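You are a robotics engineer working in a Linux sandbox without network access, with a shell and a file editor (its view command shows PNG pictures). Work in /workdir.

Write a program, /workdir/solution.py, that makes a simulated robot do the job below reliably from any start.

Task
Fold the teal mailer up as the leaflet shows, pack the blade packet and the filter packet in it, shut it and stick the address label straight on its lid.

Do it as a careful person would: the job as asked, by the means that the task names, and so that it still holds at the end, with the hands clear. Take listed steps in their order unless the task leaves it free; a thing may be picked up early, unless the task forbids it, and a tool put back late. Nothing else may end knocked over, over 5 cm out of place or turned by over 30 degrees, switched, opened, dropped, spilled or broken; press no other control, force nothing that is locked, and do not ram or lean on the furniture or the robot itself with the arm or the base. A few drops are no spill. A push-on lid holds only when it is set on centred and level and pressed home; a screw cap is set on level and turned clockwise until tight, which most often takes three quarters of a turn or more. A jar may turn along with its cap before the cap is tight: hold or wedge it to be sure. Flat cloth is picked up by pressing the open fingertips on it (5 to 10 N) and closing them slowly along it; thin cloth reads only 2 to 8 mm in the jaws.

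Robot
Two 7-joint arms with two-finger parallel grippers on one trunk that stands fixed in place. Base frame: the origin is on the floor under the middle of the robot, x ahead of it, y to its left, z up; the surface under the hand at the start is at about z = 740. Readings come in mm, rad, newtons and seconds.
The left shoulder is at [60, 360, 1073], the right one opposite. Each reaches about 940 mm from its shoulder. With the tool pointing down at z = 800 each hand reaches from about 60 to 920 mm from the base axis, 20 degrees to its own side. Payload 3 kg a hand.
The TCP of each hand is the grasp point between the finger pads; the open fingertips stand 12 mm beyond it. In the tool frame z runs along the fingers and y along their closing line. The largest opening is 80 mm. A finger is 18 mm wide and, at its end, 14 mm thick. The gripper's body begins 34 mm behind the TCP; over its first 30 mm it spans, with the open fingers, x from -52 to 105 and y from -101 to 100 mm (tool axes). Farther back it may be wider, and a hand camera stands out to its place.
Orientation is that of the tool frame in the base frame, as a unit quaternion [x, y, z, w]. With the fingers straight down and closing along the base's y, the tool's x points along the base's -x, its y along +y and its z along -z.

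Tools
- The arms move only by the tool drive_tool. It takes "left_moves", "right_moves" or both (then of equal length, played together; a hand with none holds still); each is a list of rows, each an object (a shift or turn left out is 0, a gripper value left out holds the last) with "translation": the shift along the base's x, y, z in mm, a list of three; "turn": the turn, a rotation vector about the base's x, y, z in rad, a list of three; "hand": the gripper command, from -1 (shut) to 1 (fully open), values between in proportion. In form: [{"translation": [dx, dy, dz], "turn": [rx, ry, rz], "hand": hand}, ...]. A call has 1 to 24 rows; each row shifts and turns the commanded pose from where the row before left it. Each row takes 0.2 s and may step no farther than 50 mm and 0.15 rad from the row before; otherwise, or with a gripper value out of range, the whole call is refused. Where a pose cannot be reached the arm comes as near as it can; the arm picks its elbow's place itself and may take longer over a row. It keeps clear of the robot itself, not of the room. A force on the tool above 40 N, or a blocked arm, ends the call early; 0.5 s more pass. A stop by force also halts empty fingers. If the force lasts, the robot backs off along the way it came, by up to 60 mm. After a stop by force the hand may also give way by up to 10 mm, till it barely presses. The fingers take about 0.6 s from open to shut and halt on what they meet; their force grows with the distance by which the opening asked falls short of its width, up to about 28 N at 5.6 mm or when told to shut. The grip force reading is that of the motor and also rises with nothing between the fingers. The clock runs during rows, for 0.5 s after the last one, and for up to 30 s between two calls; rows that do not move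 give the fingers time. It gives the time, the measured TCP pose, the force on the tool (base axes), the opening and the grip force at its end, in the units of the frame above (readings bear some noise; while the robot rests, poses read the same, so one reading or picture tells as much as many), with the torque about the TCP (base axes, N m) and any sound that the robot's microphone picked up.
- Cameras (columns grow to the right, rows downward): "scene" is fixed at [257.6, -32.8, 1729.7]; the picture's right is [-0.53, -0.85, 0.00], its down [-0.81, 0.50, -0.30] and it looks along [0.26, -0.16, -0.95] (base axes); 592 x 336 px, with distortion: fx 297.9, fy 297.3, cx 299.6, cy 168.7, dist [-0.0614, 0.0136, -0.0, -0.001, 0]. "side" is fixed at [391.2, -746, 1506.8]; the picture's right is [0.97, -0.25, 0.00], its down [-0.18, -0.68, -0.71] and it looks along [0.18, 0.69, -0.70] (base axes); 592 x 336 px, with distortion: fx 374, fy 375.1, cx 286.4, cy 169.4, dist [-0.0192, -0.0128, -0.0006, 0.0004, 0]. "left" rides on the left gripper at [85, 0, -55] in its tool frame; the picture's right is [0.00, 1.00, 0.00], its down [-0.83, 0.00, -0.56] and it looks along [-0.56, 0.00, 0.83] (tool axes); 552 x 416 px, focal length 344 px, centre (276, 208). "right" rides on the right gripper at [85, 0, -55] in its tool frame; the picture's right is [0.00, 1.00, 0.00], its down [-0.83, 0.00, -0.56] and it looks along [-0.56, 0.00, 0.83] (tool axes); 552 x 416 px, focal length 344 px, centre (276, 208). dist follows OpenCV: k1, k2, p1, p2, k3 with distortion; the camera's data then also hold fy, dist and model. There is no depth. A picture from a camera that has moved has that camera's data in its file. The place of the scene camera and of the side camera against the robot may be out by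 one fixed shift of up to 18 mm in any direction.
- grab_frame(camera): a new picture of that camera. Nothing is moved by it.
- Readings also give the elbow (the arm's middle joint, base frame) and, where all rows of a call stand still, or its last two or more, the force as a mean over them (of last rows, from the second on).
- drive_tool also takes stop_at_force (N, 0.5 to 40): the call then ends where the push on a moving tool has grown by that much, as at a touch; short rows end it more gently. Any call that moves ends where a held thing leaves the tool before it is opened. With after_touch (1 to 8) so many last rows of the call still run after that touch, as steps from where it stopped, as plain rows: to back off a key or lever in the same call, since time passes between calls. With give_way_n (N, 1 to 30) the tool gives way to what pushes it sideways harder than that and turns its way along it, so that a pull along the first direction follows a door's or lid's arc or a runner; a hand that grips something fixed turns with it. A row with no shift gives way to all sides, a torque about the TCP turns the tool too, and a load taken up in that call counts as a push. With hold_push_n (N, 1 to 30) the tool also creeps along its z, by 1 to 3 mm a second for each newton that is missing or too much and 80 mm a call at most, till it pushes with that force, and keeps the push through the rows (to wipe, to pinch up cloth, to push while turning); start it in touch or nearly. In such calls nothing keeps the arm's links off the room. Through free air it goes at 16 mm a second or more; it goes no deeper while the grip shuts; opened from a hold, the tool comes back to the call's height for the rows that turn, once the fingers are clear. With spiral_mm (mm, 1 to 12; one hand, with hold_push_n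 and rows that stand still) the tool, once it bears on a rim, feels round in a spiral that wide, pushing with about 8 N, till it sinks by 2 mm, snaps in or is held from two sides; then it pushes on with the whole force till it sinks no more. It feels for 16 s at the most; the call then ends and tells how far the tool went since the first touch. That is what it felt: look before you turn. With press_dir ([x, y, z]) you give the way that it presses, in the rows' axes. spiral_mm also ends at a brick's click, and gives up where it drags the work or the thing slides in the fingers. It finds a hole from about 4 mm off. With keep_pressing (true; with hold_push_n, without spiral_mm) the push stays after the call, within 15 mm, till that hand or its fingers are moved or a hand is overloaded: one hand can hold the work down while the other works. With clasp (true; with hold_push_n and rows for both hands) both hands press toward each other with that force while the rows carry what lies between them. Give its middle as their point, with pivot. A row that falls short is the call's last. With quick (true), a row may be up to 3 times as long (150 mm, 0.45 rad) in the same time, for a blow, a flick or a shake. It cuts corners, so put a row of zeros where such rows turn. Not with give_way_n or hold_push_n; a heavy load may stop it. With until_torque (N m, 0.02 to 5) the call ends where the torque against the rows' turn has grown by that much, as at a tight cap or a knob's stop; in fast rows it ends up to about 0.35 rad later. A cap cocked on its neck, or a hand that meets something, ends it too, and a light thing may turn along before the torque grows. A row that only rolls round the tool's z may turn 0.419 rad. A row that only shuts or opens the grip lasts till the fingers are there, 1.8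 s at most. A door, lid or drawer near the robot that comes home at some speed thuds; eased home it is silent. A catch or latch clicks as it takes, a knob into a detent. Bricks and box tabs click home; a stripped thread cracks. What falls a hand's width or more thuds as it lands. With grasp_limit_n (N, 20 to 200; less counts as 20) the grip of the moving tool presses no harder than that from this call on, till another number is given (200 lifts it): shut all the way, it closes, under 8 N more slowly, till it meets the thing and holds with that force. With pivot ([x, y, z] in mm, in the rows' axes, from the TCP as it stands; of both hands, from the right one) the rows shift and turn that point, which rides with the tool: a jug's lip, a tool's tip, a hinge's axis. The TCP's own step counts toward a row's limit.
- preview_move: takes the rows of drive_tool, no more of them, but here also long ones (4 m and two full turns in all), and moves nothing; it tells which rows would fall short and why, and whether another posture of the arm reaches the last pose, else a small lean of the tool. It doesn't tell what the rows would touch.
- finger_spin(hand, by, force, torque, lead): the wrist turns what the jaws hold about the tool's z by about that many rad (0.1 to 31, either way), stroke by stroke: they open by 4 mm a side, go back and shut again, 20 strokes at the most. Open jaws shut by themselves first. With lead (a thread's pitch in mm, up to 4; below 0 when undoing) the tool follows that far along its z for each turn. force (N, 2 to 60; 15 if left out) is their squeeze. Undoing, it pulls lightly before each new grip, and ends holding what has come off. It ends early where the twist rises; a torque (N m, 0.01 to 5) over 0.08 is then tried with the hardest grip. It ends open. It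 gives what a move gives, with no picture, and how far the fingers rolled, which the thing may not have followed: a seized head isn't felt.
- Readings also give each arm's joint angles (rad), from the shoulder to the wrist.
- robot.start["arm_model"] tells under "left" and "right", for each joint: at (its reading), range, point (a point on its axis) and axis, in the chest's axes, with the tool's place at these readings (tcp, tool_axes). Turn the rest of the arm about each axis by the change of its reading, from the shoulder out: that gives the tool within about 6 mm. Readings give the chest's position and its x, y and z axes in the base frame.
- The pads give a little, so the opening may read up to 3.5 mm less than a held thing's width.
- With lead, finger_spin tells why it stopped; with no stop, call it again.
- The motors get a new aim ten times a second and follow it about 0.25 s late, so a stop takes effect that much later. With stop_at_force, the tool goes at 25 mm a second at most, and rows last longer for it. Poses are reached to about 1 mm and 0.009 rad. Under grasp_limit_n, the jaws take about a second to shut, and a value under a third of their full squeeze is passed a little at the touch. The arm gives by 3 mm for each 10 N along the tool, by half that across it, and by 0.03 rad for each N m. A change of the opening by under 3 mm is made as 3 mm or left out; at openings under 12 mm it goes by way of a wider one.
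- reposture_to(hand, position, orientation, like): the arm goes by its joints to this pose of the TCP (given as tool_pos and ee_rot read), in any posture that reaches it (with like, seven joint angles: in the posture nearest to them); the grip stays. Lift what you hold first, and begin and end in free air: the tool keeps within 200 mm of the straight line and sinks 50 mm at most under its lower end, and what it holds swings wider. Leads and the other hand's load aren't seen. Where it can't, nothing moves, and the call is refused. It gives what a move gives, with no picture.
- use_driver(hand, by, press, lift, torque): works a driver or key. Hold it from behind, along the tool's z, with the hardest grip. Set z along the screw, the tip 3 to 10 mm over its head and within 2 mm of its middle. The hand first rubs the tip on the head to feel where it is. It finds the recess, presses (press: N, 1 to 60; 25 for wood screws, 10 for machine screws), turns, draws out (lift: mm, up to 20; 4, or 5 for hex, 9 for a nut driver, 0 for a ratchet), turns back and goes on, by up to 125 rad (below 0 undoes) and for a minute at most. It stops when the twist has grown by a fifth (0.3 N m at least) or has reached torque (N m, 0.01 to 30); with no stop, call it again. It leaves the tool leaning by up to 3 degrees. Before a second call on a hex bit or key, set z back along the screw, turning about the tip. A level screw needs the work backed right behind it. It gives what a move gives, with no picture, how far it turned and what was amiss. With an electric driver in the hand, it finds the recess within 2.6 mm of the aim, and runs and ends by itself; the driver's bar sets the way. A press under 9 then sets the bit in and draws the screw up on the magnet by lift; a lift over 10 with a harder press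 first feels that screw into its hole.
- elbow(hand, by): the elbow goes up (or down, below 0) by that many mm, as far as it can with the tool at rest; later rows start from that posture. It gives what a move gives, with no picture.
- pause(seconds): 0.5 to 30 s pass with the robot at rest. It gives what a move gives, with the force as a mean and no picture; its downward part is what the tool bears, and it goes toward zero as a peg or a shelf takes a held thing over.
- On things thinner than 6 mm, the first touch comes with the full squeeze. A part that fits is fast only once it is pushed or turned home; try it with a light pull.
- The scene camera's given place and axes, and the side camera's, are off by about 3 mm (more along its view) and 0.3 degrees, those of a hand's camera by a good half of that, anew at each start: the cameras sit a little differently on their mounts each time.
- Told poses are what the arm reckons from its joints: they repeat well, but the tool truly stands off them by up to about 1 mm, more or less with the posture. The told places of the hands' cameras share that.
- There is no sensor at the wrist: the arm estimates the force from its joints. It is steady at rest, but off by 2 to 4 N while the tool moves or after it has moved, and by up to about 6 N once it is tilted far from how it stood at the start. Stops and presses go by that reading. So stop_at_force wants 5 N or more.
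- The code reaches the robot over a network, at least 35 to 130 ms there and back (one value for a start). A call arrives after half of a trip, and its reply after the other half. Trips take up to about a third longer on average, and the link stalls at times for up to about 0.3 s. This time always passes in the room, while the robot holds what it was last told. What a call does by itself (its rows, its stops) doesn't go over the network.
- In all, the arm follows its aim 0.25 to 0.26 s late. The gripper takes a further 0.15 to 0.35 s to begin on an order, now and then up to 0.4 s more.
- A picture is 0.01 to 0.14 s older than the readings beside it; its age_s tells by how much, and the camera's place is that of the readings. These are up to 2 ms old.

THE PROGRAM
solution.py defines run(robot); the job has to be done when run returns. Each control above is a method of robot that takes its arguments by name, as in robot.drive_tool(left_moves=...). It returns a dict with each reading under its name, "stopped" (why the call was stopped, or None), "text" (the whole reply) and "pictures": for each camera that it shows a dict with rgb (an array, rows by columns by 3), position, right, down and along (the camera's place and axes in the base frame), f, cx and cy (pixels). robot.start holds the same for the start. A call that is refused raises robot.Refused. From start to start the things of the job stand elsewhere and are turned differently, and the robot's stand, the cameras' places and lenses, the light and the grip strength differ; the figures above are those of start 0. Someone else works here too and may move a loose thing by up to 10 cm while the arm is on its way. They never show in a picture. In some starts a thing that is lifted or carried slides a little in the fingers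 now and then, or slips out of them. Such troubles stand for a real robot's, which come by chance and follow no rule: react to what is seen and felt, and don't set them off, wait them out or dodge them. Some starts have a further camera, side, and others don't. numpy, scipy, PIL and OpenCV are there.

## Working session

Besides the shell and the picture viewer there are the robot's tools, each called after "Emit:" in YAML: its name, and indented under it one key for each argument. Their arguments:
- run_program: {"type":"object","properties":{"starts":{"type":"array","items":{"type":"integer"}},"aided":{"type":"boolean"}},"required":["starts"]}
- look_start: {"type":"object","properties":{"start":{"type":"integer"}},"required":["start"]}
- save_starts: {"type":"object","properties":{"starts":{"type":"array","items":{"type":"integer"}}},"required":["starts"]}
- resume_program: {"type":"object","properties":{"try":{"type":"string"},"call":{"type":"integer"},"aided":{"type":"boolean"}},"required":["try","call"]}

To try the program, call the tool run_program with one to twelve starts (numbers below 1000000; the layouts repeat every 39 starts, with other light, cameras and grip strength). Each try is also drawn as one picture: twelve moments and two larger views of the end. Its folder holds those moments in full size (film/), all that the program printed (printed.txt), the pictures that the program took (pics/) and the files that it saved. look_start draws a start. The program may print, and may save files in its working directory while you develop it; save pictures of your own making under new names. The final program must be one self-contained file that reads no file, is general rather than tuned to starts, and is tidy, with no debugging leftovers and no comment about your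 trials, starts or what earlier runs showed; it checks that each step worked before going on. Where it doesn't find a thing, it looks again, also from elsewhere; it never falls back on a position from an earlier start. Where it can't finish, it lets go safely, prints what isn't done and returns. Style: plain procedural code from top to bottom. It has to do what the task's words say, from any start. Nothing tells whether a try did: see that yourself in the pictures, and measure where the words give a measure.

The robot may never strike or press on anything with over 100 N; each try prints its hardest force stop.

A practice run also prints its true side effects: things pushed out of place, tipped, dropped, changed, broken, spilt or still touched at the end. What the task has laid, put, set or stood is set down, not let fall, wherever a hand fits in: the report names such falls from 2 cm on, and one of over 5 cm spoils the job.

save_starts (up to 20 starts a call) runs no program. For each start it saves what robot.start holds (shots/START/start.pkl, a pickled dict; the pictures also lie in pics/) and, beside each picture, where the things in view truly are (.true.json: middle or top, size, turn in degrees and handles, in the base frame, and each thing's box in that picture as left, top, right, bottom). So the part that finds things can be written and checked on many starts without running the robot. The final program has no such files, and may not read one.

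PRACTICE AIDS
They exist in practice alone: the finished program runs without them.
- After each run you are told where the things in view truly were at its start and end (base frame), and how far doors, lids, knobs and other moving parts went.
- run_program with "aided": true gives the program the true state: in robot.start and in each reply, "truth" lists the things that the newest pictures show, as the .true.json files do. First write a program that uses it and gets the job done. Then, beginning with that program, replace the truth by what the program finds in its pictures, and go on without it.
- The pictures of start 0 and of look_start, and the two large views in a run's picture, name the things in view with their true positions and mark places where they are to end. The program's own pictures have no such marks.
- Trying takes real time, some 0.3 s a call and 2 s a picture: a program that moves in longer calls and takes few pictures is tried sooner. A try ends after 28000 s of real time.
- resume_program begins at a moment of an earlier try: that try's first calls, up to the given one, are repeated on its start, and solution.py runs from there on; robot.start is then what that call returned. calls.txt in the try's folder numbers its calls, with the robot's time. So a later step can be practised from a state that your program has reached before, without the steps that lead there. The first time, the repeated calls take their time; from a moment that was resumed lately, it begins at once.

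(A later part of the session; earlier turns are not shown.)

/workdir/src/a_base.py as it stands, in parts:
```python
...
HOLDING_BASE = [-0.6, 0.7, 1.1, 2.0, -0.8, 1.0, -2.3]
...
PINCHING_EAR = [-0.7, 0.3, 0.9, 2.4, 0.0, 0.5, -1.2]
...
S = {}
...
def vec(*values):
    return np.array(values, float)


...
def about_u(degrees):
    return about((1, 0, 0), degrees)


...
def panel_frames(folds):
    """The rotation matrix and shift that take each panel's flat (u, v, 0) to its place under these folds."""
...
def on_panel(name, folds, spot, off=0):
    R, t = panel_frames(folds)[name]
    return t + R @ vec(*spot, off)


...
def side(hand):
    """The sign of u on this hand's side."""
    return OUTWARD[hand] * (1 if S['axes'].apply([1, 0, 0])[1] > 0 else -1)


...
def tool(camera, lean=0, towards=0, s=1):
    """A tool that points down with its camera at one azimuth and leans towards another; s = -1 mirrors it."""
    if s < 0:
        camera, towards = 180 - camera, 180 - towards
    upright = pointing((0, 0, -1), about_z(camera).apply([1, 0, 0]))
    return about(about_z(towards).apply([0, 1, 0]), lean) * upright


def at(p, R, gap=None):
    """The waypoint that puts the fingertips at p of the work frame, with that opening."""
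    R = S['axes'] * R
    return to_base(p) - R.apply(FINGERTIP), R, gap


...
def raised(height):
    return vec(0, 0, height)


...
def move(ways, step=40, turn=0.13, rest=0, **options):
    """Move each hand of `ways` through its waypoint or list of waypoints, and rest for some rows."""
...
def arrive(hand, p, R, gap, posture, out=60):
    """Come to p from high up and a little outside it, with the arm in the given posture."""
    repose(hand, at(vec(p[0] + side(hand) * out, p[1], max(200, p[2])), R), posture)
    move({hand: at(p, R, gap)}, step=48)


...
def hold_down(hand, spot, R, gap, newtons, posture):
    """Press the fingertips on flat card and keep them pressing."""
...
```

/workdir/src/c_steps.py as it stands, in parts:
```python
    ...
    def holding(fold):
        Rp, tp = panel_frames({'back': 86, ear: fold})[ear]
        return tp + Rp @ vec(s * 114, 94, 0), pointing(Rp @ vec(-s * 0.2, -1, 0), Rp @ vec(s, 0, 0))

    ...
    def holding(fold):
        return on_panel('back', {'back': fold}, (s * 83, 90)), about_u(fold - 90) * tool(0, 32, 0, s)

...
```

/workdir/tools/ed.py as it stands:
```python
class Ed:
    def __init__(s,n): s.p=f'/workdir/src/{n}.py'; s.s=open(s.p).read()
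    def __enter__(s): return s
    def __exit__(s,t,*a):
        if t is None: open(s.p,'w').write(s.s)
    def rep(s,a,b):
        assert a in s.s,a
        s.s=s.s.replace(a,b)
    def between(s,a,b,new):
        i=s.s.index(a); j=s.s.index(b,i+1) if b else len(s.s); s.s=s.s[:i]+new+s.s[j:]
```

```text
truly, at the end (base frame, mm): teal mailer middle [551.0, 14.0, 741.0], turned 90.0 degrees; blade packet middle [491.0, 330.0, 748.0], turned 180.0 degrees; teal mailer inside top [547.0, 14.0, 743.0], turned 90.0 degrees; filter packet middle [634.0, 331.0, 748.0], turned -180.0 degrees; address label middle [722.0, -280.0, 815.0], turned -65.0 degrees; teal mailer right back ear middle [503.0, 104.0, 777.0], turned to 78.5 degrees (shut 90.0, open 0.0); teal mailer left back ear middle [483.0, -95.0, 765.0], turned to -1.3 degrees (shut 90.0, open 0.0); teal mailer right inner wall middle [551.0, 196.0, 742.0], turned to -0.0 degrees (shut 90.0, open 0.0); teal mailer left inner wall middle [552.0, -168.0, 742.0], turned to -0.0 degrees (shut 90.0, open 0.0); teal mailer left lid wing middle [411.0, -62.0, 793.0], turned to 92.3 degrees (shut 90.0, open 0.0); teal mailer right lid wing middle [411.0, 90.0, 793.0], turned to 93.3 degrees (shut 90.0, open 0.0); teal mailer right wall top middle [551.0, 164.0, 742.0], turned to -0.0 degrees (shut 90.0, open 0.0); teal mailer left wall top middle [552.0, -136.0, 742.0], turned to -0.0 degrees (shut 90.0, open 0.0); teal mailer right front ear middle [583.0, 101.0, 770.0], turned to 85.2 degrees (shut 90.0, open 0.0); teal mailer left front ear middle [617.0, -92.0, 769.0], turned to -25.4 degrees (shut 90.0, open 0.0); teal mailer right outer wall middle [551.0, 131.0, 742.0], turned to 0.4 degrees (shut 90.0, open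 0.0)
truly, parts that move: teal mailer left inner wall turns from 90 (shut) to 0 (open) degrees: 0 at the start, 0 to 0 on the way, -0 at the end; teal mailer left wall top turns from 90 (shut) to 0 (open) degrees: 0 at the start, 0 to 0 on the way, -0 at the end; teal mailer left front ear turns from 90 (shut) to 0 (open) degrees: -0 at the start, -49.4 to -0 on the way, -25.4 at the end; teal mailer left outer wall turns from 90 (shut) to 0 (open) degrees: -0 at the start, -0 to 3.7 on the way, 0.4 at the end; teal mailer left back ear turns from 90 (shut) to 0 (open) degrees: 0 at the start, -5.2 to 0.2 on the way, -1.3 at the end; teal mailer front wall turns from 90 (shut) to 0 (open) degrees: 0 at the start, 0 to 152.2 on the way, 87.9 at the end; teal mailer right inner wall turns from 90 (shut) to 0 (open) degrees: 0 at the start, 0 to 0 on the way, -0 at the end; teal mailer right wall top turns from 90 (shut) to 0 (open) degrees: 0 at the start, 0 to 0 on the way, -0 at the end
11 18s edge 414 [540. -46. -93.] e(-2 -1 -0) mount [-0.9 -1.7] [-1.1  2. ]
   ! 270 pinch/arrive:342   as far as the arm can: row 3 (row 3: joint 6 at its end (1 is at the shoulder); short by 24.0 mm and 0.0 rad)
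Trouble with locking the left side wall: a pose was out of reach
   ! 284 pinch/arrive:342   as far as the arm can: row 3 (row 3: joint 6 at its end (1 is at the shoulder); short by 23.0 mm and 0.0 rad)
Trouble with locking the left side wall: a pose was out of reach
   ! 299 pinch/arrive:342   as far as the arm can: row 3 (row 3: joint 6 at its end (1 is at the shoulder); short by 22.0 mm and 0.0 rad)
Trouble with locking the left side wall: a pose was out of reach
   ! 314 pinch/arrive:342   as far as the arm can: row 3 (row 3: joint 6 at its end (1 is at the shoulder); short by 21.0 mm and 0.0 rad)
Trouble with locking the left side wall: a pose was out of reach
   ! 329 pinch/arrive:342   as far as the arm can: row 3 (row 3: joint 6 at its end (1 is at the shoulder); short by 19.0 mm and 0.0 rad)
Trouble with locking the left side wall: a pose was out of reach
   ! 344 pinch/arrive:342   as far as the arm can: row 3 (row 3: joint 6 at its end (1 is at the shoulder); short by 21.0 mm and 0.0 rad)
Trouble with locking the left side wall: a pose was out of reach
Stopped (gave up on locking the left side wall). Not done: folding the mailer, packing it, shutting it, labelling it.

start 228: the program ran to its end; ended at 1086 s after 547 calls; force stops 0; side effects: none; picture: runs/073_start228/film.png
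truly, at the start (base frame, mm): teal mailer middle [568.0, 103.0, 741.0], turned -92.0 degrees; blade packet middle [695.0, 381.0, 748.0], turned 156.0 degrees; teal mailer inside top [572.0, 103.0, 743.0], turned -92.0 degrees; filter packet middle [721.0, 281.0, 748.0], turned -122.0 degrees; address label middle [640.0, -255.0, 815.0], turned -54.0 degrees; teal mailer right inner wall middle [561.0, -78.0, 741.0], turned to 0.0 degrees (shut 90.0, open 0.0); label feeder middle [677.0, -229.0, 777.0], turned -54.0 degrees; teal mailer right wall top middle [563.0, -46.0, 741.0], turned to 0.0 degrees (shut 90.0, open 0.0); teal mailer right outer wall middle [564.0, -14.0, 741.0], turned to -0.0 degrees (shut 90.0, open 0.0); teal mailer right front ear middle [483.0, -2.0, 741.0], turned to -0.0 degrees (shut 90.0, open 0.0); teal mailer left inner wall middle [575.0, 285.0, 741.0], turned to 0.0 degrees (shut 90.0, open 0.0); teal mailer right back ear middle [646.0, -8.0, 741.0], turned to 0.0 degrees (shut 90.0, open 0.0); teal mailer left wall top middle [574.0, 253.0, 741.0], turned to 0.0 degrees (shut 90.0, open 0.0); teal mailer left front ear middle [491.0, 215.0, 741.0], turned to -0.0 degrees (shut 90.0, open 0.0); teal mailer left outer wall middle [572.0, 221.0, 741.0], turned to -0.0 degrees (shut 90.0, open 0.0); red charging lead middle [603.0, 505.0, 743.0]
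truly, at the end (base frame, mm): teal mailer middle [533.0, 26.0, 741.0], turned 86.0 degrees; blade packet middle [504.0, 27.0, 751.0], turned 86.0 degrees; teal mailer inside top [529.0, 26.0, 743.0], turned 86.0 degrees; filter packet middle [543.0, 25.0, 751.0], turned -94.0 degrees; address label middle [532.0, 46.0, 799.0], turned -93.0 degrees; teal mailer right wall top middle [539.0, 111.0, 800.0], turned to 89.1 degrees (shut 90.0, open 0.0); teal mailer left wall top middle [527.0, -59.0, 800.0], turned to 88.9 degrees (shut 90.0, open 0.0); label feeder middle [677.0, -229.0, 777.0], turned -54.0 degrees; teal mailer right outer wall middle [539.0, 114.0, 771.0], turned to 89.5 degrees (shut 90.0, open 0.0); teal mailer left outer wall middle [527.0, -63.0, 771.0], turned to 89.5 degrees (shut 90.0, open 0.0); teal mailer right lid wing middle [538.0, 102.0, 776.0], turned to 92.2 degrees (shut 90.0, open 0.0); teal mailer left lid wing middle [527.0, -51.0, 776.0], turned to 89.7 degrees (shut 90.0, open 0.0); teal mailer right inner wall middle [539.0, 107.0, 771.0], turned to 90.2 degrees (shut 90.0, open 0.0); teal mailer right back ear middle [509.0, 113.0, 769.0], turned to 89.5 degrees (shut 90.0, open 0.0); teal mailer left front ear middle [558.0, -61.0, 769.0], turned to 89.5 degrees (shut 90.0, open 0.0); teal mailer left inner wall middle [528.0, -55.0, 771.0], turned to 90.4 degrees (shut 90.0, open 0.0)
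truly, parts that move: teal mailer right inner wall turns from 90 (shut) to 0 (open) degrees: 0 at the start, -0.6 to 106.3 on the way, 90.2 at the end; teal mailer right wall top turns from 90 (shut) to 0 (open) degrees: 0 at the start, -0.6 to 98.6 on the way, 89.1 at the end; teal mailer right outer wall turns from 90 (shut) to 0 (open) degrees: -0 at the start, -0.5 to 90.4 on the way, 89.5 at the end; teal mailer right front ear turns from 90 (shut) to 0 (open) degrees: -0 at the start, -27.9 to 149.3 on the way, 89.5 at the end; teal mailer left inner wall turns from 90 (shut) to 0 (open) degrees: 0 at the start, 0 to 108.8 on the way, 90.4 at the end; teal mailer right back ear turns from 90 (shut) to 0 (open) degrees: 0 at the start, -0.8 to 135.5 on the way, 89.5 at the end; teal mailer left wall top turns from 90 (shut) to 0 (open) degrees: 0 at the start, 0 to 98.9 on the way, 88.9 at the end; teal mailer left front ear turns from 90 (shut) to 0 (open) degrees: -0 at the start, -27.9 to 151.3 on the way, 89.5 at the end
11 18s edge 464 [566. 103. -92.] e(-2 -1 -0) mount [-1.1  0.6] [-0.5  0.5]
488 997s held [ 1. -1.  0.] m0.75
502 1028s on lid e(-2 1 2) m1.00
The mailer is folded, packed, shut and labelled.

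start 229: the program ran to its end; ended at 1025 s after 483 calls; force stops 0; side effects: none; picture: runs/073_start229/film.png
truly, at the start (base frame, mm): teal mailer middle [578.0, -26.0, 741.0], turned -59.0 degrees; blade packet middle [596.0, 186.0, 748.0], turned 145.0 degrees; teal mailer inside top [581.0, -24.0, 743.0], turned -59.0 degrees; filter packet middle [529.0, 282.0, 748.0], turned 147.0 degrees; address label middle [656.0, -359.0, 815.0], turned -112.0 degrees; teal mailer left lid wing middle [669.0, 143.0, 741.0], turned to 0.0 degrees (shut 90.0, open 0.0); teal mailer left back ear middle [592.0, 109.0, 741.0], turned to 0.0 degrees (shut 90.0, open 0.0); teal mailer right front ear middle [564.0, -161.0, 741.0], turned to -0.0 degrees (shut 90.0, open 0.0); yellow charging plug middle [674.0, 331.0, 746.0], turned -90.0 degrees; teal mailer left inner wall middle [485.0, 130.0, 741.0], turned to 0.0 degrees (shut 90.0, open 0.0); teal mailer left wall top middle [501.0, 103.0, 741.0], turned to 0.0 degrees (shut 90.0, open 0.0); red charging lead middle [553.0, 355.0, 743.0]; teal mailer left outer wall middle [518.0, 75.0, 741.0], turned to -0.0 degrees (shut 90.0, open 0.0); yellow charging plug middle [674.0, 379.0, 746.0], turned -90.0 degrees; teal mailer lid middle [719.0, 59.0, 741.0], turned to -0.0 degrees (shut 90.0, open 0.0); teal mailer front wall middle [507.0, -68.0, 741.0], turned to 0.0 degrees (shut 90.0, open 0.0)
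truly, at the end (base frame, mm): teal mailer middle [537.0, -44.0, 741.0], turned 87.0 degrees; blade packet middle [508.0, -42.0, 751.0], turned 86.0 degrees; teal mailer inside top [533.0, -44.0, 743.0], turned 87.0 degrees; filter packet middle [554.0, -44.0, 751.0], turned -94.0 degrees; address label middle [536.0, -24.0, 799.0], turned -93.0 degrees; teal mailer left wall top middle [532.0, -129.0, 800.0], turned to 90.0 degrees (shut 90.0, open 0.0); teal mailer right wall top middle [542.0, 41.0, 800.0], turned to 89.4 degrees (shut 90.0, open 0.0); teal mailer left outer wall middle [532.0, -132.0, 771.0], turned to 89.5 degrees (shut 90.0, open 0.0); teal mailer left lid wing middle [532.0, -120.0, 776.0], turned to 93.2 degrees (shut 90.0, open 0.0); teal mailer left front ear middle [563.0, -131.0, 769.0], turned to 89.5 degrees (shut 90.0, open 0.0); teal mailer left inner wall middle [532.0, -125.0, 771.0], turned to 89.3 degrees (shut 90.0, open 0.0); teal mailer right outer wall middle [543.0, 44.0, 771.0], turned to 89.5 degrees (shut 90.0, open 0.0); teal mailer right lid wing middle [541.0, 33.0, 776.0], turned to 90.8 degrees (shut 90.0, open 0.0); teal mailer left back ear middle [502.0, -127.0, 769.0], turned to 89.5 degrees (shut 90.0, open 0.0); teal mailer right inner wall middle [542.0, 37.0, 771.0], turned to 89.9 degrees (shut 90.0, open 0.0); teal mailer right back ear middle [513.0, 43.0, 769.0], turned to 89.5 degrees (shut 90.0, open 0.0)
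truly, parts that move: teal mailer left lid wing turns from 90 (shut) to 0 (open) degrees: 0 at the start, 0 to 157.3 on the way, 93.2 at the end; teal mailer left back ear turns from 90 (shut) to 0 (open) degrees: 0 at the start, -4.3 to 135.3 on the way, 89.5 at the end; teal mailer right front ear turns from 90 (shut) to 0 (open) degrees: -0 at the start, -55.8 to 149.1 on the way, 89.5 at the end; teal mailer left inner wall turns from 90 (shut) to 0 (open) degrees: 0 at the start, 0 to 108 on the way, 89.3 at the end; teal mailer left wall top turns from 90 (shut) to 0 (open) degrees: 0 at the start, 0 to 99 on the way, 90 at the end; teal mailer left outer wall turns from 90 (shut) to 0 (open) degrees: -0 at the start, -0 to 90.5 on the way, 89.5 at the end; teal mailer lid turns from 90 (shut) to 0 (open) degrees: -0 at the start, -133.1 to 91.5 on the way, 91.2 at the end; teal mailer front wall turns from 90 (shut) to 0 (open) degrees: 0 at the start, 0 to 154 on the way, 89.1 at the end
11 18s edge 416 [578. -23. -59.] e(-0 3 -0) mount [0.2 1.9] [0.2 2.4]
353 776s blade [509. -34. -91.] e(3 9 -1) m0.68
424 932s held [-0. -0.  1.] m0.69
438 964s on lid e(-1 1 3) m1.00
The mailer is folded, packed, shut and labelled.

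start 231: the program ran to its end; ended at 1100 s after 546 calls; force stops 0; side effects: none; picture: runs/073_start231/film.png
truly, at the start (base frame, mm): teal mailer middle [439.0, -127.0, 741.0], turned -111.0 degrees; blade packet middle [549.0, 205.0, 748.0], turned 154.0 degrees; teal mailer inside top [442.0, -129.0, 743.0], turned -111.0 degrees; filter packet middle [663.0, 175.0, 748.0], turned -29.0 degrees; address label middle [549.0, -392.0, 815.0], turned -101.0 degrees; label feeder middle [593.0, -400.0, 777.0], turned -101.0 degrees; teal mailer right back ear middle [475.0, -258.0, 741.0], turned to 0.0 degrees (shut 90.0, open 0.0); teal mailer right lid wing middle [557.0, -279.0, 741.0], turned to 0.0 degrees (shut 90.0, open 0.0); teal mailer right inner wall middle [373.0, -297.0, 741.0], turned to 0.0 degrees (shut 90.0, open 0.0); teal mailer right wall top middle [384.0, -267.0, 741.0], turned to 0.0 degrees (shut 90.0, open 0.0); teal mailer right outer wall middle [396.0, -237.0, 741.0], turned to -0.0 degrees (shut 90.0, open 0.0); teal mailer lid middle [592.0, -187.0, 741.0], turned to -0.0 degrees (shut 90.0, open 0.0); teal mailer back wall middle [516.0, -158.0, 741.0], turned to -0.0 degrees (shut 90.0, open 0.0); teal mailer left inner wall middle [504.0, 42.0, 741.0], turned to 0.0 degrees (shut 90.0, open 0.0); teal mailer tuck flap middle [664.0, -215.0, 741.0], turned to -0.0 degrees (shut 90.0, open 0.0); teal mailer left wall top middle [493.0, 12.0, 741.0], turned to 0.0 degrees (shut 90.0, open 0.0)
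truly, at the end (base frame, mm): teal mailer middle [530.0, -38.0, 741.0], turned 87.0 degrees; blade packet middle [500.0, -40.0, 751.0], turned 86.0 degrees; teal mailer inside top [526.0, -38.0, 743.0], turned 87.0 degrees; filter packet middle [542.0, -40.0, 751.0], turned 87.0 degrees; address label middle [529.0, -18.0, 799.0], turned -93.0 degrees; teal mailer right wall top middle [534.0, 47.0, 800.0], turned to 88.5 degrees (shut 90.0, open 0.0); teal mailer left wall top middle [525.0, -124.0, 800.0], turned to 88.0 degrees (shut 90.0, open 0.0); label feeder middle [593.0, -400.0, 777.0], turned -101.0 degrees; teal mailer right outer wall middle [535.0, 50.0, 771.0], turned to 89.5 degrees (shut 90.0, open 0.0); teal mailer left outer wall middle [524.0, -127.0, 771.0], turned to 89.5 degrees (shut 90.0, open 0.0); teal mailer right lid wing middle [533.0, 37.0, 776.0], turned to 93.2 degrees (shut 90.0, open 0.0); teal mailer left lid wing middle [524.0, -115.0, 776.0], turned to 91.1 degrees (shut 90.0, open 0.0); teal mailer right inner wall middle [534.0, 43.0, 771.0], turned to 90.8 degrees (shut 90.0, open 0.0); teal mailer right back ear middle [505.0, 48.0, 769.0], turned to 89.5 degrees (shut 90.0, open 0.0); teal mailer left inner wall middle [525.0, -120.0, 771.0], turned to 91.3 degrees (shut 90.0, open 0.0); teal mailer left front ear middle [555.0, -125.0, 769.0], turned to 89.5 degrees (shut 90.0, open 0.0)
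truly, parts that move: teal mailer right back ear turns from 90 (shut) to 0 (open) degrees: 0 at the start, -1 to 135.9 on the way, 89.5 at the end; teal mailer right lid wing turns from 90 (shut) to 0 (open) degrees: 0 at the start, 0 to 156.9 on the way, 93.2 at the end; teal mailer right inner wall turns from 90 (shut) to 0 (open) degrees: 0 at the start, -0.2 to 109.9 on the way, 90.8 at the end; teal mailer right wall top turns from 90 (shut) to 0 (open) degrees: 0 at the start, -0.2 to 99.1 on the way, 88.5 at the end; teal mailer right outer wall turns from 90 (shut) to 0 (open) degrees: -0 at the start, -1.3 to 90.5 on the way, 89.5 at the end; teal mailer lid turns from 90 (shut) to 0 (open) degrees: -0 at the start, -132.9 to 91.5 on the way, 91.3 at the end; teal mailer back wall turns from 90 (shut) to 0 (open) degrees: -0 at the start, -0.1 to 136.9 on the way, 91.2 at the end; teal mailer left inner wall turns from 90 (shut) to 0 (open) degrees: 0 at the start, 0 to 109.2 on the way, 91.3 at the end
11 18s edge 314 [ 438. -130. -111.] e(-0 -2 -0) mount [-0.5 -0.8] [ 2.4 -0.2]
487 1010s held [ 2.  2. -0.] m0.74
501 1041s on lid e(-0 0 2) m1.00
The mailer is folded, packed, shut and labelled.

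start 232: the program ran to its end; ended at 1089 s after 519 calls; force stops 0; side effects: none; picture: runs/073_start232/film.png
truly, at the start (base frame, mm): teal mailer middle [612.0, -98.0, 741.0], turned -57.0 degrees; blade packet middle [532.0, 212.0, 748.0], turned -75.0 degrees; teal mailer inside top [615.0, -96.0, 743.0], turned -57.0 degrees; filter packet middle [803.0, 149.0, 748.0], turned -179.0 degrees; address label middle [762.0, -477.0, 815.0], turned -78.0 degrees; yellow charging plug middle [724.0, 281.0, 746.0], turned -90.0 degrees; red charging lead middle [603.0, 305.0, 743.0]; yellow charging plug middle [724.0, 329.0, 746.0], turned -90.0 degrees; teal mailer left lid wing middle [698.0, 74.0, 741.0], turned to 0.0 degrees (shut 90.0, open 0.0); yellow charging plug middle [724.0, 389.0, 746.0], turned -90.0 degrees; teal mailer left back ear middle [622.0, 38.0, 741.0], turned to 0.0 degrees (shut 90.0, open 0.0); red charging lead middle [603.0, 413.0, 743.0]; teal mailer left inner wall middle [514.0, 55.0, 741.0], turned to 0.0 degrees (shut 90.0, open 0.0); yellow charging plug middle [724.0, 437.0, 746.0], turned -90.0 degrees; teal mailer left wall top middle [531.0, 28.0, 741.0], turned to 0.0 degrees (shut 90.0, open 0.0); teal mailer tuck flap middle [816.0, 33.0, 741.0], turned to -0.0 degrees (shut 90.0, open 0.0)
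truly, at the end (base frame, mm): teal mailer middle [538.0, -45.0, 741.0], turned 87.0 degrees; blade packet middle [509.0, -44.0, 751.0], turned -93.0 degrees; teal mailer inside top [534.0, -45.0, 743.0], turned 87.0 degrees; filter packet middle [550.0, -44.0, 751.0], turned -93.0 degrees; address label middle [538.0, -24.0, 799.0], turned -92.0 degrees; teal mailer left wall top middle [534.0, -130.0, 800.0], turned to 88.4 degrees (shut 90.0, open 0.0); teal mailer right wall top middle [543.0, 40.0, 800.0], turned to 89.8 degrees (shut 90.0, open 0.0); teal mailer left outer wall middle [533.0, -134.0, 771.0], turned to 89.5 degrees (shut 90.0, open 0.0); teal mailer left lid wing middle [533.0, -121.0, 776.0], turned to 92.2 degrees (shut 90.0, open 0.0); teal mailer left inner wall middle [534.0, -127.0, 771.0], turned to 90.8 degrees (shut 90.0, open 0.0); teal mailer left front ear middle [564.0, -132.0, 769.0], turned to 89.5 degrees (shut 90.0, open 0.0); teal mailer right outer wall middle [543.0, 43.0, 771.0], turned to 89.5 degrees (shut 90.0, open 0.0); teal mailer right lid wing middle [542.0, 31.0, 776.0], turned to 91.6 degrees (shut 90.0, open 0.0); teal mailer left back ear middle [504.0, -129.0, 769.0], turned to 89.5 degrees (shut 90.0, open 0.0); teal mailer right inner wall middle [543.0, 36.0, 771.0], turned to 89.5 degrees (shut 90.0, open 0.0); teal mailer right back ear middle [513.0, 41.0, 769.0], turned to 89.5 degrees (shut 90.0, open 0.0)
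truly, parts that move: teal mailer left lid wing turns from 90 (shut) to 0 (open) degrees: 0 at the start, 0 to 155 on the way, 92.2 at the end; teal mailer left back ear turns from 90 (shut) to 0 (open) degrees: 0 at the start, -1 to 135 on the way, 89.5 at the end; teal mailer left inner wall turns from 90 (shut) to 0 (open) degrees: 0 at the start, 0 to 108.2 on the way, 90.8 at the end; teal mailer left wall top turns from 90 (shut) to 0 (open) degrees: 0 at the start, 0 to 99.1 on the way, 88.4 at the end; teal mailer tuck flap turns from 90 (shut) to 0 (open) degrees: -0 at the start, -18.3 to 172 on the way, 88.3 at the end; teal mailer right front ear turns from 90 (shut) to 0 (open) degrees: -0 at the start, -56.5 to 150 on the way, 89.5 at the end; teal mailer right inner wall turns from 90 (shut) to 0 (open) degrees: 0 at the start, -0.1 to 101.1 on the way, 89.5 at the end; teal mailer right wall top turns from 90 (shut) to 0 (open) degrees: 0 at the start, -0.2 to 99.1 on the way, 89.8 at the end
11 18s label [ 763. -480.  -78.] e(1 -3 0) m0.56
11 18s edge 463 [612. -98. -57.] e(-1 -0 0) mount [-0.9 -0.3] [0.4 1.4]
392 847s filter [706. 203.   0.] e(0 -1 0) m0.67
460 995s held [ 2. -2.  1.] m0.77
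474 1026s on lid e(-1 0 3) m1.00
The mailer is folded, packed, shut and labelled.

start 233: the program ran to its end; ended at 1133 s after 547 calls; force stops 0; side effects: none; picture: runs/073_start233/film.png
truly, at the start (base frame, mm): teal mailer middle [521.0, -141.0, 741.0], turned -77.0 degrees; blade packet middle [708.0, 123.0, 748.0], turned -109.0 degrees; teal mailer inside top [525.0, -140.0, 743.0], turned -77.0 degrees; filter packet middle [555.0, 105.0, 748.0], turned 113.0 degrees; address label middle [655.0, -330.0, 815.0], turned -88.0 degrees; teal mailer left inner wall middle [480.0, 36.0, 741.0], turned to 0.0 degrees (shut 90.0, open 0.0); teal mailer left wall top middle [487.0, 5.0, 741.0], turned to 0.0 degrees (shut 90.0, open 0.0); teal mailer left back ear middle [576.0, -17.0, 741.0], turned to 0.0 degrees (shut 90.0, open 0.0); teal mailer left outer wall middle [494.0, -26.0, 741.0], turned to -0.0 degrees (shut 90.0, open 0.0); yellow charging plug middle [624.0, 331.0, 746.0], turned -90.0 degrees; red charging lead middle [503.0, 355.0, 743.0]; teal mailer right inner wall middle [562.0, -318.0, 741.0], turned to 0.0 degrees (shut 90.0, open 0.0); teal mailer right wall top middle [555.0, -287.0, 741.0], turned to 0.0 degrees (shut 90.0, open 0.0); teal mailer left lid wing middle [659.0, -8.0, 741.0], turned to 0.0 degrees (shut 90.0, open 0.0); label feeder middle [700.0, -328.0, 777.0], turned -88.0 degrees; teal mailer right front ear middle [466.0, -265.0, 741.0], turned to -0.0 degrees (shut 90.0, open 0.0)
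truly, at the end (base frame, mm): teal mailer middle [537.0, -42.0, 741.0], turned 86.0 degrees; blade packet middle [507.0, -41.0, 751.0], turned -94.0 degrees; teal mailer inside top [533.0, -42.0, 743.0], turned 86.0 degrees; filter packet middle [548.0, -44.0, 751.0], turned 86.0 degrees; address label middle [534.0, -20.0, 799.0], turned -94.0 degrees; teal mailer left wall top middle [531.0, -127.0, 800.0], turned to 87.8 degrees (shut 90.0, open 0.0); teal mailer right wall top middle [543.0, 43.0, 800.0], turned to 89.0 degrees (shut 90.0, open 0.0); teal mailer left outer wall middle [531.0, -130.0, 771.0], turned to 89.5 degrees (shut 90.0, open 0.0); teal mailer right outer wall middle [543.0, 46.0, 771.0], turned to 89.5 degrees (shut 90.0, open 0.0); teal mailer left lid wing middle [531.0, -118.0, 776.0], turned to 92.1 degrees (shut 90.0, open 0.0); teal mailer right lid wing middle [541.0, 34.0, 776.0], turned to 91.3 degrees (shut 90.0, open 0.0); teal mailer left front ear middle [562.0, -129.0, 769.0], turned to 89.5 degrees (shut 90.0, open 0.0); teal mailer left inner wall middle [531.0, -123.0, 771.0], turned to 91.4 degrees (shut 90.0, open 0.0); teal mailer right inner wall middle [542.0, 39.0, 771.0], turned to 90.3 degrees (shut 90.0, open 0.0); teal mailer right back ear middle [513.0, 45.0, 769.0], turned to 89.5 degrees (shut 90.0, open 0.0); label feeder middle [700.0, -328.0, 777.0], turned -88.0 degrees
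truly, parts that move: teal mailer left inner wall turns from 90 (shut) to 0 (open) degrees: 0 at the start, 0 to 109.9 on the way, 91.4 at the end; teal mailer left wall top turns from 90 (shut) to 0 (open) degrees: 0 at the start, 0 to 99 on the way, 87.8 at the end; teal mailer left back ear turns from 90 (shut) to 0 (open) degrees: 0 at the start, -2.8 to 135.4 on the way, 89.5 at the end; teal mailer left outer wall turns from 90 (shut) to 0 (open) degrees: -0 at the start, -0 to 90.4 on the way, 89.5 at the end; teal mailer right inner wall turns from 90 (shut) to 0 (open) degrees: 0 at the start, -0.4 to 111.4 on the way, 90.3 at the end; teal mailer right wall top turns from 90 (shut) to 0 (open) degrees: 0 at the start, -0.5 to 99.1 on the way, 89 at the end; teal mailer left lid wing turns from 90 (shut) to 0 (open) degrees: 0 at the start, 0 to 155.3 on the way, 92.1 at the end; teal mailer right front ear turns from 90 (shut) to 0 (open) degrees: -0 at the start, -59.7 to 150.2 on the way, 89.5 at the end
11 18s edge 365 [ 522. -141.  -77.] e(1 -0 0) mount [-0.  3.] [-0.5  0. ]
32 60s filter [555. 103. -67.] e(0 -2 -0) m0.65
389 844s blade [454. 196. 180.] e(-0 -2 -0) m0.78
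392 847s blade [460. 173. 181.] e(-1 -2 -0) m0.89
488 1039s held [2. 1. 1.] m0.75
502 1071s on lid e(-4 2 2) m1.00
The mailer is folded, packed, shut and labelled.
```

```bash
cd /workdir; awk '$1>=268 && $1<=271' runs/073_start227/log.txt | cut -c1-260; for r in 073_start228 073_start225 073_start221; do grep -m1 -B2 -A2 "pinch_back_upright/pinch" runs/$r/log.txt | cut -c1-170; done; tools/L 073_start221 70 80 200
```

```text
269 592s from_any/attempt:329 | r(-148 105 199) F(0 -2 1) g79.8 q-1.5,0.4,1.8,2.9,-0.2,-0.3,-1.3 | box(1 -1) y90 z1 t0 | fr=88 ba=60 li=-80 tu=102 w+=93 fe-=-25 w-=92 
270 593s pinch/arrive:342 | r(-133 104 121) F(1 -0 2) g39.7 q-0.7,0.5,1.0,2.9,-0.0,-0.6,-1.5 | box(1 -1) y90 z1 t0 | fr=88 ba=60 li=-80 tu=102 w+=93 fe-=-25 w-=92  right hand out of reach, approached as far as the arm can: row 3 (row 3: joint 6 at its end (1 i
271 595s withdraw/grip:313 | r(-133 104 121) F(0 -0 2) g47.8 q-0.7,0.5,1.0,2.9,-0.0,-0.6,-1.5 | box(1 -1) y90 z1 t0 | fr=88 ba=60 li=-80 tu=102 w+=93 fe-=-25 w-=92 
270 581s from_any/attempt:329 | r(-148 85 200) F(-1 1 -0) g79.8 q-0.9,0.4,1.4,2.6,-0.7,-0.0,-0.6 | box(1 -2) y90 z1 t0 | fr=86 ba=72 li=-73 tu=102 w+=92 fe-=-13 w-=90 
271 582s pinch/arrive:342 | r(-129 85 105) F(0 2 -1) g39.7 q-0.1,0.5,0.6,2.6,-0.5,-0.3,-0.8 | box(1 -2) y90 z1 t0 | fr=86 ba=72 li=-73 tu=102 w+=92 fe-=-13 w-=90 
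272 584s pinch_back_upright/pinch:353 | r(-83 64 36) F(0 -1 -2) g39.7 q0.2,0.7,0.4,2.4,-0.4,-0.4,-0.9 | box(1 -2) y90 z1 t0 | fr=86 ba=72 li=-73 tu=102 w+=92 fe-=-13 w-=9
273 586s pinch/grip:313 | r(-83 65 36) F(0 -1 -1) g2.6 q0.2,0.7,0.4,2.4,-0.4,-0.4,-0.9 | box(1 -0) y90 z1 t0 | fr=86 ba=73 li=-73 tu=102 w+=92 fe-=-13 w-=90 
274 588s fold_side/pinch_back_upright:1323 | r(-83 55 38) F(2 2 3) g2.6 q-0.2,0.8,0.8,2.3,-0.5,0.0,-0.8 | box(1 -0) y90 z2 t0 | fr=86 ba=89 li=-73 tu=102 w+=92 fe-=-13 w-
269 596s from_any/attempt:329 | r(-148 83 200) F(-0 0 -2) g79.6 q-1.0,0.5,1.4,2.6,-0.7,0.0,-0.7 | box(0 -2) y90 z1 t0 | fr=86 ba=72 li=-75 tu=102 w+=92 fe-=-15 w-=91 
270 598s pinch/arrive:342 | r(-129 82 106) F(0 -0 -0) g39.6 q-0.3,0.5,0.7,2.6,-0.6,-0.3,-0.7 | box(0 -2) y90 z1 t0 | fr=86 ba=72 li=-75 tu=102 w+=92 fe-=-15 w-=91 
271 599s pinch_back_upright/pinch:353 | r(-83 64 36) F(-0 -1 -0) g39.6 q0.1,0.7,0.4,2.4,-0.4,-0.4,-0.8 | box(0 -2) y90 z1 t0 | fr=86 ba=72 li=-75 tu=102 w+=92 fe-=-15 w-=
272 601s pinch/grip:313 | r(-83 64 36) F(1 -1 1) g2.8 q0.1,0.7,0.4,2.4,-0.4,-0.4,-0.8 | box(0 0) y90 z2 t0 | fr=86 ba=75 li=-75 tu=102 w+=92 fe-=-14 w-=91 
273 602s fold_side/pinch_back_upright:1323 | r(-84 55 38) F(-1 -2 1) g2.8 q-0.3,0.8,0.8,2.3,-0.5,0.0,-0.8 | box(-0 0) y90 z2 t0 | fr=86 ba=89 li=-75 tu=102 w+=92 fe-=-14 
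292 636s from_any/attempt:329 | r(-148 78 200) F(-2 1 -1) g79.7 q-1.5,0.6,1.7,2.8,-0.3,0.1,-1.2 | box(-1 0) y90 z1 t0 | fr=89 ba=74 li=-79 tu=102 w+=93 fe-=-32 w-=93 
293 637s pinch/arrive:342 | r(-128 79 107) F(-2 0 -0) g39.7 q-0.8,0.6,1.1,2.7,-0.3,-0.2,-1.3 | box(-1 0) y90 z1 t0 | fr=89 ba=74 li=-79 tu=102 w+=93 fe-=-32 w-=93 
294 639s pinch_back_upright/pinch:353 | r(-83 63 37) F(-1 2 -0) g39.7 q-0.4,0.7,0.8,2.6,-0.2,-0.3,-1.3 | box(-1 0) y90 z1 t0 | fr=89 ba=74 li=-79 tu=102 w+=93 fe-=-32 w-=
295 641s pinch/grip:313 | r(-83 62 37) F(-2 1 1) g2.6 q-0.4,0.7,0.7,2.6,-0.2,-0.3,-1.3 | box(-0 0) y90 z1 t0 | fr=89 ba=76 li=-79 tu=102 w+=93 fe-=-32 w-=93 
296 642s fold_side/pinch_back_upright:1323 | r(-83 56 38) F(-2 2 0) g2.6 q-0.5,0.8,0.9,2.5,-0.2,0.0,-1.3 | box(-0 1) y90 z2 t0 | fr=89 ba=89 li=-79 tu=102 w+=92 fe-=-32 w
70 112s hold_down/arrive:342 | r(12 28 99) F(1 -3 2) g80.0 | box(0 0) y-90 z2 t0 |  
71 113s fold_at_edge/hold_down:367 | r(12 29 31) F(2 -2 2) g80.0 | box(0 0) y-90 z2 t0 |  
72 115s fold_at_edge/hold_down:368 | r(12 28 10) F(2 -0 4) g80.0 | box(0 0) y-90 z2 t0 |  
73 117s hold_down/press:300 | r(11 28 9) F(7 -7 22) g80.0 | box(0 1) y-90 z1 t0 |  
74 119s fold_mailer/fold_at_edge:1191 | l(-33 -110 -18) F(0 -0 2) g0.0 | r(11 28 9) F(5 -6 24) g80.0 | box(0 1) y-90 z1 t0 |  
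75 122s fold_at_edge/sweep:1185 | l(-32 -88 35) F(-1 -5 -4) g0.0 | r(11 30 10) F(5 -4 23) g80.0 | box(-0 3) y-91 z7 t6 | fr=41 ba=6 
76 125s fold_at_edge/sweep:1185 | l(-32 -39 44) F(1 1 -1) g0.0 | r(11 32 9) F(1 -2 3) g80.0 | box(2 32) y-93 z2 t0 | fr=78 stopped in row 12 (right hand): the force on the tool passed its limit at 40 
77 127s withdraw/grip:313 | r(11 31 9) F(2 -2 3) g80.0 | box(2 34) y-93 z2 t0 | fr=75 
78 128s fold_mailer/withdraw:384 | l(-32 -94 101) F(-2 1 -0) g0.0 | box(2 34) y-93 z1 t0 | fr=55 
79 129s withdraw/rise:323 | l(-33 -94 199) F(-0 1 -2) g0.0 | box(2 34) y-93 z1 t0 | fr=55 
80 131s fold_mailer/withdraw:384 | r(12 84 69) F(1 -1 2) g80.0 | box(2 34) y-93 z1 t0 | fr=55 
```

```bash
cd /workdir; grep -n "fold_back_wall" runs/073_start227/log.txt | sed 's/ q[-0-9.,]*//g' | cut -c1-190; grep -n "fold_back_ear" runs/073_start227/log.txt | sed 's/ q[-0-9.,]*//g' | cut -c1-200; grep "^#" runs/073_start227/log.txt | cut -c1-150 | sed -n 14,26p; grep -h "fold_back_wall" runs/073_start228/log.txt | sed 's/ q[-0-9.,]*//g' | cut -c1-190
```

```text
194:206 447s fold_back_wall/carry:1103 | l(15 312 30) F(1 0 -1) g2.6 | box(1 102) y90 z3 t1 | fr=90 tu=103 w+=94 w-=92 
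195:207 448s fold_back_wall/carry:1105 | l(15 212 23) F(1 1 -0) g2.6 | box(1 1) y90 z2 t0 | fr=90 tu=105 w+=94 w-=92 
198:210 453s fold_back_wall/hold_down:367 | r(-7 -31 29) F(0 -1 1) g0.0 | box(1 1) y90 z1 t0 | fr=90 tu=105 fe+=-26 w+=94 fe-=-26 w-=92 
199:211 455s fold_back_wall/hold_down:368 | r(-6 -31 10) F(-0 -1 1) g0.0 | box(1 1) y90 z2 t0 | fr=90 tu=105 fe+=-26 w+=94 fe-=-26 w-=92 
201:213 461s fold_mailer/fold_back_wall:1249 | l(15 208 -2) F(3 9 0) g2.6 | r(-6 -33 6) F(-3 2 21) g0.0 | box(1 -1) y90 z5 t4 | fr=90 li=-29 tu=112 fe+=-26 w+=94 fe-=-26 w-=92 
202:214 464s fold_mailer/fold_back_wall:1250 | l(15 180 25) F(-1 9 -6) g2.6 | r(-7 -38 13) F(-3 -9 25) g0.0 | box(1 -9) y90 z18 t18 | fr=95 ba=14 li=-70 tu=120 fe+=-26 o+=3 w+=93 fe-=-26 o-=
203:215 467s fold_mailer/fold_back_wall:1251 | l(15 115 70) F(1 11 -2) g2.9 | r(-6 -36 12) F(-1 -8 18) g0.0 | box(0 -15) y90 z17 t17 | fr=94 ba=102 li=-140 tu=113 fe+=-26 be+=-5 w+=93 fe-=-2
204:216 483s fold_back_wall/dwell:317 | l(15 114 70) F(2 10 -3) g2.9 | r(-7 -36 10) F(-2 -9 21) g0.0 | box(0 -12) y90 z13 t13 | fr=91 ba=113 li=-140 tu=107 fe+=-26 be+=-3 w+=93 fe-=-26 be-=-
205:217 486s fold_mailer/fold_back_wall:1253 | l(15 158 84) F(-2 1 0) g2.6 | r(-6 -35 5) F(-4 -4 21) g0.0 | box(0 -3) y90 z1 t0 | fr=89 ba=82 li=-80 tu=103 fe+=-26 w+=93 fe-=-26 w-=92 
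207:219 489s fold_back_wall/let_go:347 | l(44 140 156) F(-0 1 -2) g39.7 | r(-6 -35 5) F(-5 -4 21) g0.0 | box(0 -3) y90 z1 t0 | fr=89 ba=60 li=-80 tu=103 fe+=-26 w+=93 fe-=-26 
208:220 491s fold_mailer/fold_back_wall:1255 | r(-7 -31 103) F(-1 -1 3) g0.0 | box(0 -3) y90 z1 t0 | fr=89 ba=60 li=-80 tu=103 fe+=-26 w+=93 fe-=-26 w-=92 
233:247 539s fold_back_ear/arrive:342 | l(114 75 121) F(-0 -1 -1) g55.7 | r(-57 -56 34) F(-0 1 10) g2.9 | box(1 -1) y90 z2 t0 | fr=88 ba=57 w+=93 fe-=-26 
234:248 541s fold_ears/fold_back_ear:1277 | l(114 75 41) F(-0 0 -2) g55.7 | r(-56 -56 34) F(1 -0 10) g2.9 | box(1 -1) y90 z2 t0 | fr=88 ba=57 li=-80 w+=93 fe-=-26 
235:249 542s fold_ears/fold_back_ear:1278 | l(113 57 41) F(-0 -0 -3) g2.6 | r(-56 -56 34) F(-1 -0 9) g2.9 | box(1 -1) y90 z2 t0 | fr=88 ba=84 w+=93 fe-=-26 
236:250 548s fold_ears/fold_back_ear:1281 | l(71 32 43) F(4 -1 0) g2.3 | r(-56 -57 34) F(-2 0 10) g2.9 | box(0 -1) y90 z2 t0 | fr=88 ba=86 li=-80 fe+=-26 be+=121 w+=93 fe-=-25 
237:251 549s fold_ears/fold_back_ear:1281 | l(65 37 43) F(3 -1 0) g2.3 | r(-56 -57 34) F(-1 -0 9) g2.9 | box(0 -1) y90 z2 t0 | fr=88 ba=85 li=-80 fe+=-26 be+=136 w+=93 fe-=-25 
238:252 554s fold_back_ear/dwell:317 | r(-57 -57 34) F(-1 -1 9) g2.9 | box(0 -1) y90 z2 t0 | fr=88 ba=85 li=-80 fe+=-26 be+=136 w+=93 fe-=-25 
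239:253 557s fold_ears/fold_back_ear:1283 | l(90 29 44) F(-3 -0 -1) g2.3 | r(-57 -57 34) F(-1 0 11) g2.9 | box(0 -2) y90 z2 t0 | fr=88 ba=85 fe+=-26 be+=80 w+=93 fe-=-25 
240:254 558s fold_back_ear/grip:313 | l(90 29 43) F(-1 -0 0) g24.4 | r(-56 -57 34) F(-1 -0 10) g2.9 | box(1 -2) y90 z2 t0 | fr=88 ba=60 fe+=-26 be+=78 w+=93 fe-=-25 
241:255 560s fold_ears/fold_back_ear:1286 | l(90 28 113) F(-1 -0 -1) g24.4 | r(-57 -57 34) F(-0 -1 11) g2.9 | box(1 -2) y90 z2 t0 | fr=88 ba=60 fe+=-26 be+=78 w+=93 fe-=-25 
# bring_over_e (539 9 -90)    
# bring (534 57 -88)    
# bring_over_e (535 57 -88)    
# bring (497 66 -90)    
# fold_at_edge (499 66 -90)   fr=92 fe+=-26 fe-=-27 
# bring (653 68 90)    
# fold_at_edge (655 68 90)   tu=105 
# fold_wing (658 67 90)   w+=94 
# fold_wing (662 69 90)   w-=94 
# fold_back_wa (562 68 90)   ba=59 li=-78 
# bring (550 14 90)    
# fold_ears (550 13 90)   fe+=85 be+=78 
# ensure (550 13 90)    
207 440s fold_back_wall/carry:1103 | l(17 311 29) F(1 -1 3) g2.6 | box(2 101) y90 z2 t1 | fr=87 tu=104 w+=93 w-=90 
208 442s fold_back_wall/carry:1105 | l(15 210 24) F(1 0 2) g2.6 | box(2 -0) y90 z2 t0 | fr=87 tu=105 w+=93 w-=90 
211 447s fold_back_wall/hold_down:367 | r(-6 -30 30) F(-1 1 -1) g0.0 | box(2 -0) y90 z2 t0 | fr=87 tu=105 fe+=-13 w+=93 fe-=-13 w-=90 
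212 449s fold_back_wall/hold_down:368 | r(-6 -31 11) F(-2 1 1) g0.0 | box(2 -1) y90 z2 t0 | fr=87 tu=105 fe+=-13 w+=93 fe-=-13 w-=90 
214 454s fold_mailer/fold_back_wall:1249 | l(15 206 3) F(0 9 4) g2.6 | r(-6 -35 6) F(-4 3 22) g0.0 | box(2 -5) y90 z5 t3 | fr=87 ba=3 li=-25 tu=109 fe+=-13 w+=93 fe-=-13 w-=90 
215 458s fold_mailer/fold_back_wall:1250 | l(15 179 26) F(3 6 -0) g2.6 | r(-7 -37 7) F(-2 -3 20) g0.0 | box(2 -8) y90 z5 t4 | fr=87 ba=47 li=-79 tu=110 fe+=-13 w+=93 fe-=-13 w-=90 
216 461s fold_mailer/fold_back_wall:1251 | l(15 113 72) F(1 4 4) g2.6 | r(-7 -37 5) F(-2 -2 22) g0.0 | box(2 -7) y90 z1 t0 | fr=87 ba=132 li=-129 tu=89 fe+=-13 w+=93 fe-=-13 w-=90 
217 476s fold_back_wall/dwell:317 | r(-7 -37 5) F(-2 -2 22) g0.0 | box(2 -7) y90 z1 t0 | fr=87 ba=133 li=-130 tu=88 fe+=-13 w+=93 fe-=-13 w-=90 
218 478s fold_mailer/fold_back_wall:1253 | l(15 160 85) F(2 -1 1) g2.6 | r(-7 -37 5) F(-2 -2 22) g0.0 | box(2 -7) y90 z1 t0 | fr=87 ba=76 li=-73 tu=102 fe+=-13 w+=93 fe-=-13 w-=90 
220 482s fold_back_wall/let_go:347 | l(46 140 156) F(1 0 3) g39.7 | r(-7 -37 5) F(-2 -2 22) g0.0 | box(2 -7) y90 z1 t0 | fr=87 ba=72 li=-73 tu=102 fe+=-13 w+=93 fe-=-13 
221 483s fold_mailer/fold_back_wall:1255 | r(-7 -31 102) F(0 2 -0) g0.0 | box(2 -7) y90 z1 t0 | fr=87 ba=72 li=-73 tu=102 fe+=-13 w+=93 fe-=-13 w-=90 
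```

```bash
cd /workdir; cat > /tmp/e.py <<'EOF'
from ed import Ed
with Ed('c_steps') as e:
    e.rep("hold_down('right', (6 * side('right'), -31), tool(-90, 18, -175), 0, 22, HOLDING_BASE)",
          "hold_down('right', (6 * side('right'), -27), tool(-90, 18, -175), 0, 25, HOLDING_BASE)")
    e.rep('''    def holding(fold):
        Rp, tp = panel_frames({'back': 86, ear: fold})[ear]
''', '''    def holding(fold, back=86):
        Rp, tp = panel_frames({'back': back, ear: fold})[ear]
''')
    e.rep('''    p, R = holding(start)
    wide = p + (0, (86 - S['folds']['back']) * 0.6, 0)
    arrive(hand, wide + raised(80), R, 56, PINCHING_EAR)
    move({hand: at(wide, R)}, step=20)
''', '''    (p, R), (leaning, _) = holding(start), holding(start, S['folds']['back'])
    arrive(hand, leaning + raised(80), R, 56, PINCHING_EAR)
    move({hand: [at(leaning, R), at(vec(*p[:2], leaning[2]), R, 14)]}, step=20, rest=3)
''')
    e.rep('''        return on_panel('back', {'back': fold}, (s * 83, 90)), about_u(fold - 90) * tool(0, 32, 0, s)
''', '''        return on_panel('back', {'back': fold}, (s * 83, 90)), about_u(max(fold - 90, -14)) * tool(0, 32, 0, s)
''')
with Ed('d_run') as e:
    e.rep("folds['back'] > 58", "folds['back'] > 42")
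EOF
PYTHONPATH=tools python /tmp/e.py; grep -n -B3 "^# fold_back_wa\|^# fold_wing" runs/073_start227/log.txt | cut -c1-60; tools/mkres 073_start227 225
```

```text
164-174 368s from_any/attempt:329 | l(239 55 310) F(-1 -0 -1
165-175 370s from_any/attempt:329 | r(-240 55 310) F(-1 -0 0
166-176 372s attempt/views_from_both_sides:798 | l(239 55 31
167:# fold_wing (658 67 90)   w+=94 
--
186-197 426s from_any/attempt:329 | l(240 60 311) F(-1 -0 -1
187-198 429s from_any/attempt:329 | r(-240 57 310) F(-1 -1 1
188-199 431s attempt/views_from_both_sides:798 | l(240 60 31
189:# fold_wing (662 69 90)   w-=94 
--
210-222 496s from_any/attempt:329 | l(240 45 310) F(-0 -0 -2
211-223 498s from_any/attempt:329 | r(-240 45 310) F(-1 -1 1
212-224 500s attempt/views_from_both_sides:798 | l(240 45 31
213:# fold_back_wa (562 68 90)   ba=59 li=-78 
1916 solution.py
state of call 201
```

```bash
cd /workdir; tools/mkres 073_start227 226 "def packed(name): raise Trouble('test end')"
```

```text
1916 solution.py
state of call 226
```

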